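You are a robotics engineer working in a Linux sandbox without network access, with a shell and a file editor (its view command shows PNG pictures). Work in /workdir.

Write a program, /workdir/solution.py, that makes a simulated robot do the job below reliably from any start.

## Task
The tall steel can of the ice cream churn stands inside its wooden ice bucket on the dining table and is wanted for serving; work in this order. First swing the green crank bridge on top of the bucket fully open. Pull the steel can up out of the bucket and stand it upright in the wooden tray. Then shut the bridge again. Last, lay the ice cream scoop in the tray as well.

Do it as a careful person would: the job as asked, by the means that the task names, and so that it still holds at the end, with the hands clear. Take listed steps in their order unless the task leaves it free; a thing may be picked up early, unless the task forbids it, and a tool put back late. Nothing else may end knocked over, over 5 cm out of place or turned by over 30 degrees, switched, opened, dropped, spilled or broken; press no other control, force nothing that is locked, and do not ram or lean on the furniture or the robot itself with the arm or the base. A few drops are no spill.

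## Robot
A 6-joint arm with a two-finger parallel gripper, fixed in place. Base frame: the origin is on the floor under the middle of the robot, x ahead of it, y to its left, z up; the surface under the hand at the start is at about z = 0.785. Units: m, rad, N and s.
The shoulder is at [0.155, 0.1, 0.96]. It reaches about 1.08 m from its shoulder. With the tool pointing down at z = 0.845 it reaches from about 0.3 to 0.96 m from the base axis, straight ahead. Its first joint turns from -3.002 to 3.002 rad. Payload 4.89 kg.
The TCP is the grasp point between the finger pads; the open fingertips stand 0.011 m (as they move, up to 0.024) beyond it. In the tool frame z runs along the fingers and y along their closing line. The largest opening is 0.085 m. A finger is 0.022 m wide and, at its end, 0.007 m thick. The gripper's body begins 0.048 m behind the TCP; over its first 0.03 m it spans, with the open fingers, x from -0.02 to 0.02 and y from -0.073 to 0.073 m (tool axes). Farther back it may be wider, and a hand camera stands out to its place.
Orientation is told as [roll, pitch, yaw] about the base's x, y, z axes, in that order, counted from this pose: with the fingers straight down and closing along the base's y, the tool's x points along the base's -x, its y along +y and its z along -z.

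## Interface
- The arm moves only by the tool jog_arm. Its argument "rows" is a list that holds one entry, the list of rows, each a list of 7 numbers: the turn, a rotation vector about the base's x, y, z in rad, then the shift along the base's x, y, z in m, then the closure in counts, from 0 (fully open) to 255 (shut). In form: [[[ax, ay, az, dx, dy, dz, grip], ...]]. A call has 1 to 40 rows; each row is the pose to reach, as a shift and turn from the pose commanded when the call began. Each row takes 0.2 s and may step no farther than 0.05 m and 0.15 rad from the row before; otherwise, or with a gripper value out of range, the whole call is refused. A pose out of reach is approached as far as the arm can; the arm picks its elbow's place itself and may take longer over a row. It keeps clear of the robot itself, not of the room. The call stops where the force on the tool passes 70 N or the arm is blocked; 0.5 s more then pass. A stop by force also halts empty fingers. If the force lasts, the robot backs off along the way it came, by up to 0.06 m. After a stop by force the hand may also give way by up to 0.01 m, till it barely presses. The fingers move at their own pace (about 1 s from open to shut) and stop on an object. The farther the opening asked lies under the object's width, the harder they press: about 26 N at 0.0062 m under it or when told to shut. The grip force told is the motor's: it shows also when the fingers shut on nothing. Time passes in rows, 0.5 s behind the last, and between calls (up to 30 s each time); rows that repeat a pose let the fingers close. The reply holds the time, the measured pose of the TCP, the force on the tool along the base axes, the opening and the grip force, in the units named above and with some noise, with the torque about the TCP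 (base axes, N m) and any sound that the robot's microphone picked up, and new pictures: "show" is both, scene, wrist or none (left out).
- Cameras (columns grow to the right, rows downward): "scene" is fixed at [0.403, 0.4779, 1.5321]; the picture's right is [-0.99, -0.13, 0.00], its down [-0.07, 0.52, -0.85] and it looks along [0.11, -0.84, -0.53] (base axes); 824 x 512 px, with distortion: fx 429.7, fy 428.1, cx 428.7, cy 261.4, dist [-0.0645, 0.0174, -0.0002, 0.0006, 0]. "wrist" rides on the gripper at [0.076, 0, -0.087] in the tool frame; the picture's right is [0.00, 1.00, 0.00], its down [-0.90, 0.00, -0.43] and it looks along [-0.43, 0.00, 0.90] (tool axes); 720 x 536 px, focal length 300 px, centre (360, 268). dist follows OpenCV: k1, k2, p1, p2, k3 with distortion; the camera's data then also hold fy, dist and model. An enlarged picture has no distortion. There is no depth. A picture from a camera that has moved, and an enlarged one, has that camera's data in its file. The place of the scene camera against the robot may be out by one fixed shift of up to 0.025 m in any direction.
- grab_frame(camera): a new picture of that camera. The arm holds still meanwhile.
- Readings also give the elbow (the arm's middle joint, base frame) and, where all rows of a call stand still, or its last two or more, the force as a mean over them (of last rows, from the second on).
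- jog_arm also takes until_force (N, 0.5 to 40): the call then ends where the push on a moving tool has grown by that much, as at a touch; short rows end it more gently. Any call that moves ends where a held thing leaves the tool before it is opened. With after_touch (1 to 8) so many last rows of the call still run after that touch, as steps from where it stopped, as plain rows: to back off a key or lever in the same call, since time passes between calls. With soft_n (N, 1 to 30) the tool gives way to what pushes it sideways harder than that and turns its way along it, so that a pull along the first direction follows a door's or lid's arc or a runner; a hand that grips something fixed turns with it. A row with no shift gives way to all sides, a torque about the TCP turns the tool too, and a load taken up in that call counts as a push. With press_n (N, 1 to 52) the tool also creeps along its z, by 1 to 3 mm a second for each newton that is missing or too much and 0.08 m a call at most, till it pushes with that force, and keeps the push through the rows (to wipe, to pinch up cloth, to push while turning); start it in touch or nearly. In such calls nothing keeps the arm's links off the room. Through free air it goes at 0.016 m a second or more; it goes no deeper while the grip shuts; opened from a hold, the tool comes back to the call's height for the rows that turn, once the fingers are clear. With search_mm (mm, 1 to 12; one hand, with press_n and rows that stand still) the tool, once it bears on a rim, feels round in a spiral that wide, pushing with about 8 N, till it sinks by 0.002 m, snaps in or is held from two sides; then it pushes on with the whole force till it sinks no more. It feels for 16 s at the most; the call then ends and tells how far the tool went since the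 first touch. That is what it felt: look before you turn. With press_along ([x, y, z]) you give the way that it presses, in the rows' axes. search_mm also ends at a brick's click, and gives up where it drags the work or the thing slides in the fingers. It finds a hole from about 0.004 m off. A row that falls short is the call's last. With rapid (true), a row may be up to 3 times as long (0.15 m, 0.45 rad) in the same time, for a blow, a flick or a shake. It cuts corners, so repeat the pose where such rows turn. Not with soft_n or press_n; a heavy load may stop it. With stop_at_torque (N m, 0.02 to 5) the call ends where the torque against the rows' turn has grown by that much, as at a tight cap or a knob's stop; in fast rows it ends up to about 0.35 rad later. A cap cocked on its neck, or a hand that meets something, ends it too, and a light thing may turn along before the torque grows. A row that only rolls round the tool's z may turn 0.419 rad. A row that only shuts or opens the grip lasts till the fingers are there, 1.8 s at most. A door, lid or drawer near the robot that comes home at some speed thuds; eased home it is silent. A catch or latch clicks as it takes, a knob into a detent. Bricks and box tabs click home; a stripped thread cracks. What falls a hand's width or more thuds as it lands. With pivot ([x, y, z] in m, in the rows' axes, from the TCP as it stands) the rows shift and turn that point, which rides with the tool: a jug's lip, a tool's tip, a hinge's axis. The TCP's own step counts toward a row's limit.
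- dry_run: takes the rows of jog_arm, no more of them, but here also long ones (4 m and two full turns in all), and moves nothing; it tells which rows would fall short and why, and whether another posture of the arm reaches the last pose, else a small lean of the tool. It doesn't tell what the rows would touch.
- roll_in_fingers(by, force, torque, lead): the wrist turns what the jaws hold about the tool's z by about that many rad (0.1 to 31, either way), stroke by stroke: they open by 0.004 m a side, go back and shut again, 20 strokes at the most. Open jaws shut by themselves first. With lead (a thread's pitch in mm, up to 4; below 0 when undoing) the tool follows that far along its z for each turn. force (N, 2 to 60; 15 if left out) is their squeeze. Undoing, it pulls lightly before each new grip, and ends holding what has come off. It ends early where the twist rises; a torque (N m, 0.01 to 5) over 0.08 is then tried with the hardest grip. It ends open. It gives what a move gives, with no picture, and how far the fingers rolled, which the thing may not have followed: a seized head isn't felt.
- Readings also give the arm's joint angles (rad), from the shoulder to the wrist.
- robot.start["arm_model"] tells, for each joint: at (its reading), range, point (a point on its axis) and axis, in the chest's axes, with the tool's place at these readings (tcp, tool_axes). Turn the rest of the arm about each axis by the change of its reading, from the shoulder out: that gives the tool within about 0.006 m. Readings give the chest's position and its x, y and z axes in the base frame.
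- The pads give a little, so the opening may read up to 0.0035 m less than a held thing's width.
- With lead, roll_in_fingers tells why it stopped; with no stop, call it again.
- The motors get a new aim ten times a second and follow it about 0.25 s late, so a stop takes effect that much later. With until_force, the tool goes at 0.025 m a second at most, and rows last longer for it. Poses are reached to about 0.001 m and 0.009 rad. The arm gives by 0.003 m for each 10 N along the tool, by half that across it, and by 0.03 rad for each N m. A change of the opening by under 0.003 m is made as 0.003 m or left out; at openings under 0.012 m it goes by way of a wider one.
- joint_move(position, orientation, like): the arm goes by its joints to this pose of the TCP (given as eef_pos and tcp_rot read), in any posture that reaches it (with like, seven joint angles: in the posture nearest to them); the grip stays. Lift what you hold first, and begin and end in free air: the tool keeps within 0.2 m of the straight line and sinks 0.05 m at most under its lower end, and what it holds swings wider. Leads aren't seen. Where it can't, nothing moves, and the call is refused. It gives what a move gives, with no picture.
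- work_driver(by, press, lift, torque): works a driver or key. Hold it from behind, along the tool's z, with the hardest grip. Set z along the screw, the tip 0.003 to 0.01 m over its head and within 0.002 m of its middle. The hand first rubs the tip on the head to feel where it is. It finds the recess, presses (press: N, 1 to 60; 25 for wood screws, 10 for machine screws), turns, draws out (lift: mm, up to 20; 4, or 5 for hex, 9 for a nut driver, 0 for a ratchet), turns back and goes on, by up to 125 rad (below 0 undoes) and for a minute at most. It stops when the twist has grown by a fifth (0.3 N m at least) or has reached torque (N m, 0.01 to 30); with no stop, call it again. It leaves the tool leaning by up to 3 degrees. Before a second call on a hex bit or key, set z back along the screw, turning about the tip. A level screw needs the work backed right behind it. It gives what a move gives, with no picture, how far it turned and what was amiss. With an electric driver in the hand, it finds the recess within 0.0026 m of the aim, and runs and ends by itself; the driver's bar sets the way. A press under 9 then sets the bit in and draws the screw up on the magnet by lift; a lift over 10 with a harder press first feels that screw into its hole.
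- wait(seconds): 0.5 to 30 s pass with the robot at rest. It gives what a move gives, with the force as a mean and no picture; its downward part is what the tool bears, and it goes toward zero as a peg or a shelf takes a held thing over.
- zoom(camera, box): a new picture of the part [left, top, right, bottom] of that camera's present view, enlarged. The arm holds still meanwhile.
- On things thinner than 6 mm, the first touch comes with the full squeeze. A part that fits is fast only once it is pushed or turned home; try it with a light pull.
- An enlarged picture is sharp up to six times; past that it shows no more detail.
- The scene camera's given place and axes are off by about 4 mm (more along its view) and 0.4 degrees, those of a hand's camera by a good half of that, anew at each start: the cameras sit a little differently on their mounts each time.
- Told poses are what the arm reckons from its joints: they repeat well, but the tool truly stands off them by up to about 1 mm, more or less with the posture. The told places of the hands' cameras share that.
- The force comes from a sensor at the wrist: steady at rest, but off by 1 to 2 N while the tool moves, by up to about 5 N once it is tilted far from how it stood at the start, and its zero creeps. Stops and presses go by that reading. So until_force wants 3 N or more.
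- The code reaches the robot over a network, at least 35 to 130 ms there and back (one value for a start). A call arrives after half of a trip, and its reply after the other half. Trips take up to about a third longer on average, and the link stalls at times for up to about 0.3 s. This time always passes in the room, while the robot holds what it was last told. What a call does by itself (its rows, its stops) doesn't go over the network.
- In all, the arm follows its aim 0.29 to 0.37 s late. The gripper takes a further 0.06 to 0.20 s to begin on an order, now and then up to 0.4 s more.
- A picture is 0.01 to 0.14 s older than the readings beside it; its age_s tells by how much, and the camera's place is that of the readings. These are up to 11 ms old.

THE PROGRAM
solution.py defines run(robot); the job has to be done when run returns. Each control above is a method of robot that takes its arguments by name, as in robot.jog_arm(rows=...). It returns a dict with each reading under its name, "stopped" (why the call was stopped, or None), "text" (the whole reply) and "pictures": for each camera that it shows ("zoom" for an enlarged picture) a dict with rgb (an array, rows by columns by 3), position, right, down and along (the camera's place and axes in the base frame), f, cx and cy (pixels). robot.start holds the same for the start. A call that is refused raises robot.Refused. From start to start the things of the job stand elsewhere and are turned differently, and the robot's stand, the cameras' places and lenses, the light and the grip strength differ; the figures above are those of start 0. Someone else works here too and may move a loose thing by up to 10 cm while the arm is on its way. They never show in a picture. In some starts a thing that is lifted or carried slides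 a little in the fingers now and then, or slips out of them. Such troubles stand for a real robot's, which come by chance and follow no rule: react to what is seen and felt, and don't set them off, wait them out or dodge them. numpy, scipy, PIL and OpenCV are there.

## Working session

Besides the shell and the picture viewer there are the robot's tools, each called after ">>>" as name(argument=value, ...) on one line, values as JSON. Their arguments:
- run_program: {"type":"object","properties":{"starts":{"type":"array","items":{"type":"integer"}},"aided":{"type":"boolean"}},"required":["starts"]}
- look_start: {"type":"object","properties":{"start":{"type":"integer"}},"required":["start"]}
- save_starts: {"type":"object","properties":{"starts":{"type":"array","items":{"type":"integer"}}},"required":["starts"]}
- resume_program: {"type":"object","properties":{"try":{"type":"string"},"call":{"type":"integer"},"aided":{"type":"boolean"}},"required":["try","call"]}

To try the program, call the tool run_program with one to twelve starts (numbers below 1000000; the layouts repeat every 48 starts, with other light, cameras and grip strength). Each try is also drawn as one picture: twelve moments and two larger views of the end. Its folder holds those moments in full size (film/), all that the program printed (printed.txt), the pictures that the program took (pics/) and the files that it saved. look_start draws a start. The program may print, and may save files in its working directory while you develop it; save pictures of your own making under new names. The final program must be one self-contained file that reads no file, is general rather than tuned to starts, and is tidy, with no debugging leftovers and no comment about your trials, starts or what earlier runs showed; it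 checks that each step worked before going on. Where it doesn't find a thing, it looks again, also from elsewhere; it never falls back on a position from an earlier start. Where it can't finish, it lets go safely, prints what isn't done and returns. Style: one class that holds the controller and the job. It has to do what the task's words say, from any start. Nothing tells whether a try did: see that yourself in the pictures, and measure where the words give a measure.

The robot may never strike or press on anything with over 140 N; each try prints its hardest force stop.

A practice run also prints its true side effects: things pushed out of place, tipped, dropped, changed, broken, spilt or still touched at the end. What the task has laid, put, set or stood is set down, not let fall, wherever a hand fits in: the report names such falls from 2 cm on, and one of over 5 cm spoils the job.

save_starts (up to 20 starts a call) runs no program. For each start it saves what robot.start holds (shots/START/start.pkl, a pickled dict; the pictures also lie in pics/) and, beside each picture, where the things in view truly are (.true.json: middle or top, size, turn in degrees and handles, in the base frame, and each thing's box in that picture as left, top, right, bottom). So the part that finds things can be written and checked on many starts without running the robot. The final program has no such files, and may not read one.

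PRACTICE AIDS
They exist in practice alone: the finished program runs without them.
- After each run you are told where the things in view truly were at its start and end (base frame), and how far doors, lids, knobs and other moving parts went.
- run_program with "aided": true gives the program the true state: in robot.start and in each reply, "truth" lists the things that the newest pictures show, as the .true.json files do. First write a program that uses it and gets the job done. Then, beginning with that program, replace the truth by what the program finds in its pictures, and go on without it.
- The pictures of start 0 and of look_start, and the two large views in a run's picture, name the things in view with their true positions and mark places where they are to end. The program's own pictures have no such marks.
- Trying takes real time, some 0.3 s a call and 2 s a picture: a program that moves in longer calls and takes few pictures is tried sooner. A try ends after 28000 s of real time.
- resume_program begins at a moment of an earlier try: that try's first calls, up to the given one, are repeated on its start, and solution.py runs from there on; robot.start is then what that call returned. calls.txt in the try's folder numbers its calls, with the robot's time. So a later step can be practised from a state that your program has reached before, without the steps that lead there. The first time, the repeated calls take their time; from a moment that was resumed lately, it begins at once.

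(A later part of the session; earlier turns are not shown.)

```bash
cd /workdir && md5sum solution.py final_v1.py && ls runs/033_start197 && python3 - <<'E'
import numpy as np
# start: can(x,y,z), tray(x,y,turn), scoop(x,y,z,turn) as reported at the end
D={192:((.853,-.482,.876),(.79,-.5,180),(.717,-.503,.807,-59)),
193:((.846,-.488,.876),(.79,-.45,180),(.694,-.45,.807,-105)),
194:((.91,-.482,.876),(.84,-.5,180),(.776,-.512,.807,-60)),
195:((.863,-.496,.876),(.79,-.55,180),(.718,-.535,.807,-120)),
196:((.855,-.498,.876),(.79,-.55,180),(.715,-.554,.807,-46)),
197:((.921,-.512,.876),(.84,-.5,180),(.769,-.48,.807,-135)),
198:((.874,-.448,.876),(.84,-.5,180),(.793,-.56,.807,-14)),
199:((.906,-.397,.876),(.84,-.45,180),(.768,-.437,.807,-119)),
200:((.855,-.438,.876),(.79,-.45,180),(.714,-.454,.807,-60)),
201:((.868,-.479,.876),(.79,-.5,180),(.713,-.503,.807,-61)),
202:((.871,-.526,.876),(.79,-.55,180),(.722,-.555,.807,-59)),
203:((.566,-.7,.876),(.594,-.806,135),(.585,-.848,.807,165))}
for s,(c,t,k) in D.items():
    a=np.radians(t[2]);R=np.array([[np.cos(a),-np.sin(a)],[np.sin(a),np.cos(a)]])
    ins=lambda p:(np.array([.165,.12])-np.abs((np.array(p)-t[:2])@R)).min()
    h=np.radians(k[3]);d=np.array([np.cos(h),np.sin(h)])
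    print(s,'can margin %.3f'%(ins(c[:2])-.049),'scoop ends margin %.3f'%min(ins(np.array(k[:2])+e*.095*d) for e in(1,-1)),'z',c[2],k[2])
E
```

```text
99abd996de0471777fe7f601441a74ee  solution.py
99abd996de0471777fe7f601441a74ee  final_v1.py
calls.txt
film
film.png
pics
printed.txt
solution.py
192 can margin 0.053 scoop ends margin 0.036 z 0.876 0.807
193 can margin 0.033 scoop ends margin 0.028 z 0.876 0.807
194 can margin 0.046 scoop ends margin 0.026 z 0.876 0.807
195 can margin 0.017 scoop ends margin 0.023 z 0.876 0.807
196 can margin 0.019 scoop ends margin 0.024 z 0.876 0.807
197 can margin 0.035 scoop ends margin 0.027 z 0.876 0.807
198 can margin 0.019 scoop ends margin 0.026 z 0.876 0.807
199 can margin 0.018 scoop ends margin 0.024 z 0.876 0.807
200 can margin 0.051 scoop ends margin 0.034 z 0.876 0.807
201 can margin 0.038 scoop ends margin 0.034 z 0.876 0.807
202 can margin 0.035 scoop ends margin 0.034 z 0.876 0.807
203 can margin 0.016 scoop ends margin 0.036 z 0.876 0.807
```

View /workdir/runs/033_start197/film.png

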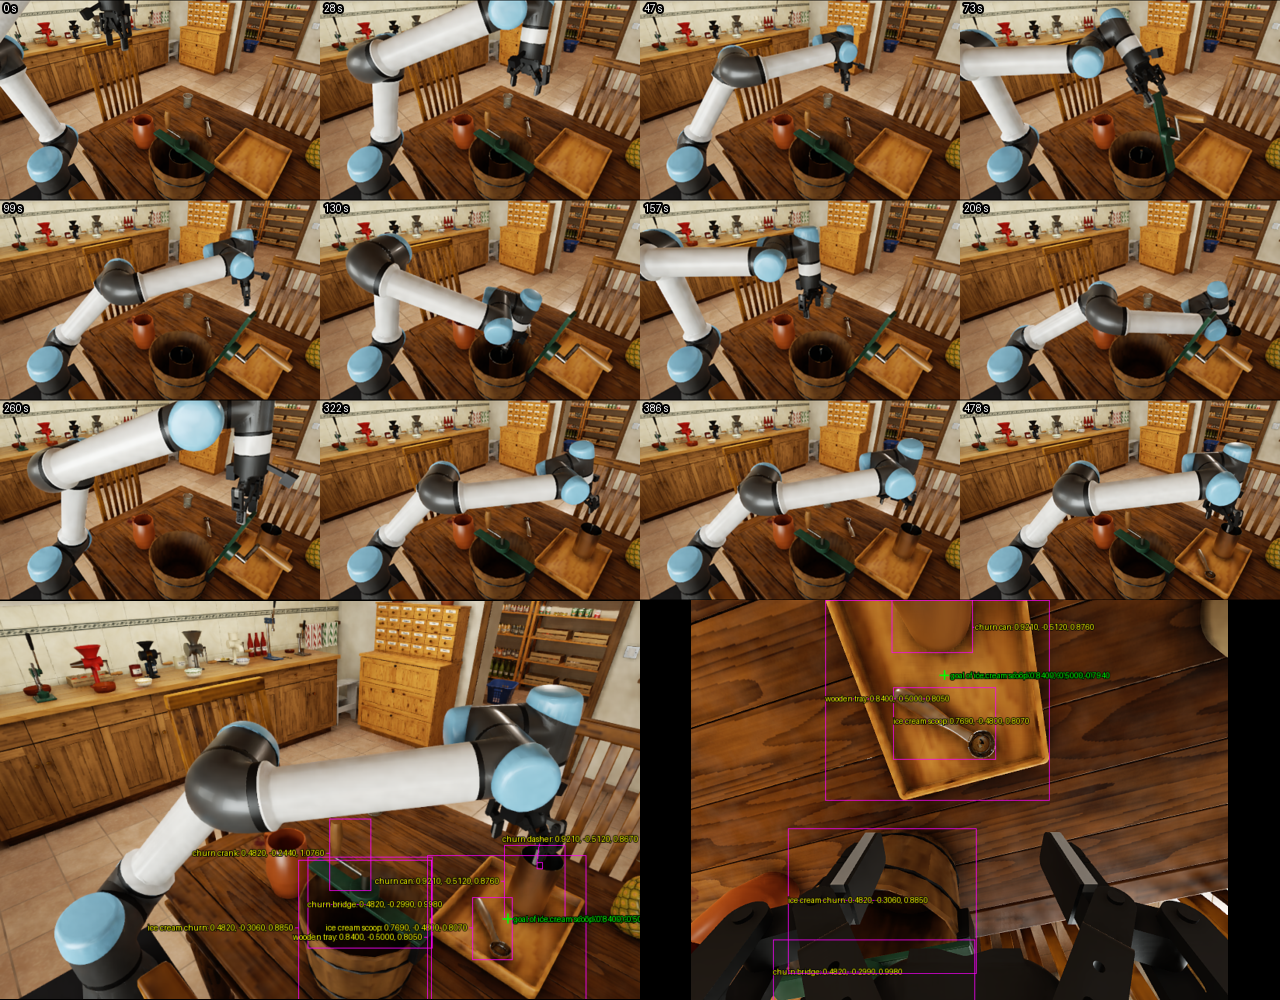

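View /workdir/runs/033_start193/film.png

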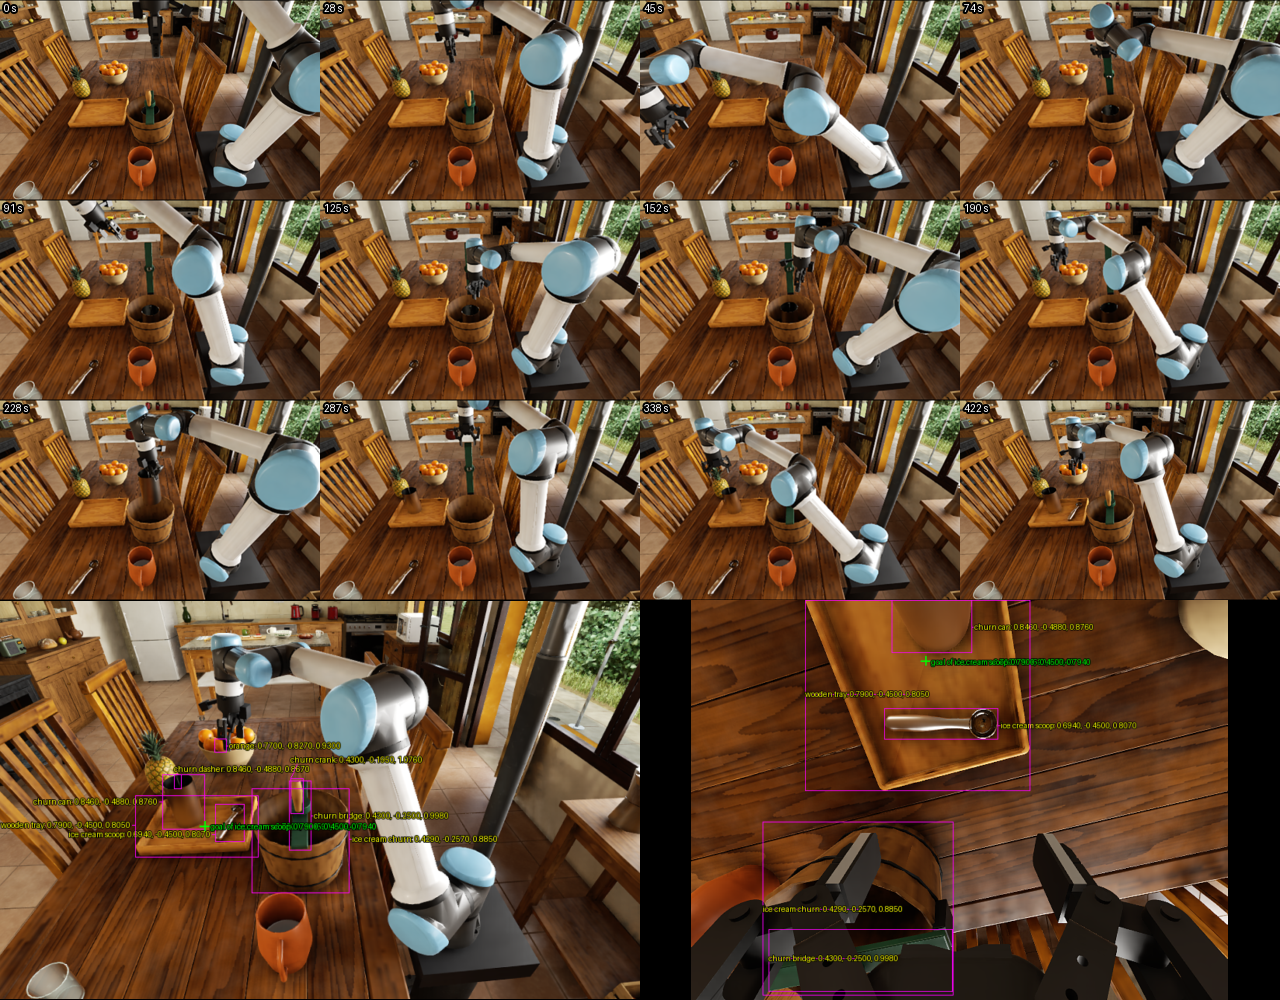

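View /workdir/runs/033_start195/film.png

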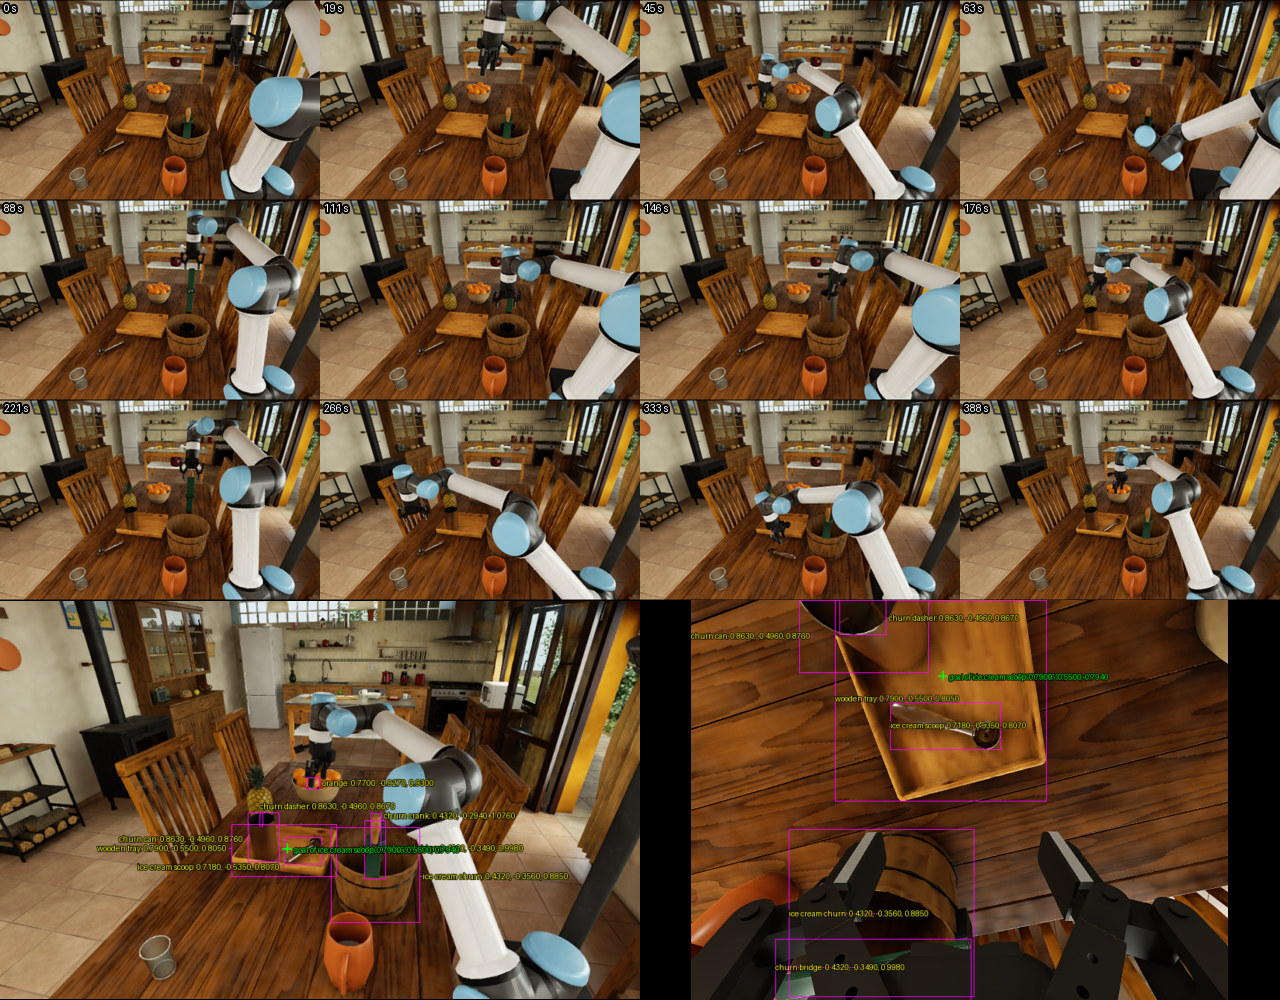

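```bash
cd /workdir && for d in runs/030_* runs/033_*; do echo "$d $(md5sum < $d/solution.py | cut -c1-8): $(tr '\n' '|' < $d/printed.txt)"; done; md5sum solution.py; grep -nE 'open\(|import |truth|quality' solution.py
```

```text
runs/030_start144 99abd996: The job is done.|
runs/030_start146 99abd996: The job is done.|
runs/030_start155 99abd996: The job is done.|
runs/030_start156 99abd996: The can slipped out of the fingers.|The can slipped out of the fingers.|Stopped because the can was not found standing upright. Not done: stand the can in the tray, shut the bridge, lay the scoop in the tray.|
runs/030_start158 99abd996: The job is done.|
runs/030_start167 99abd996: The job is done.|
runs/030_start178 99abd996: The job is done.|
runs/030_start179 99abd996: The job is done.|
runs/030_start180 99abd996: The job is done.|
runs/030_start184 99abd996: The job is done.|
runs/030_start185 99abd996: The job is done.|
runs/030_start191 99abd996: The scoop slipped out of the fingers.|The job is done.|
runs/033_start192 99abd996: The job is done.|
runs/033_start193 99abd996: The can slipped out of the fingers.|The job is done.|
runs/033_start194 99abd996: The job is done.|
runs/033_start195 99abd996: The scoop slipped out of the fingers.|The job is done.|
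runs/033_start196 99abd996: The job is done.|
runs/033_start197 99abd996: The can slipped out of the fingers.|The scoop slipped out of the fingers.|The job is done.|
runs/033_start198 99abd996: The job is done.|
runs/033_start199 99abd996: The job is done.|
runs/033_start200 99abd996: The job is done.|
runs/033_start201 99abd996: The job is done.|
runs/033_start202 99abd996: The job is done.|
runs/033_start203 99abd996: The job is done.|
99abd996de0471777fe7f601441a74ee  solution.py
7:import itertools
9:import cv2
10:import numpy as np
11:from scipy.ndimage import map_coordinates
12:from scipy.spatial import cKDTree
13:from scipy.spatial.transform import Rotation
```

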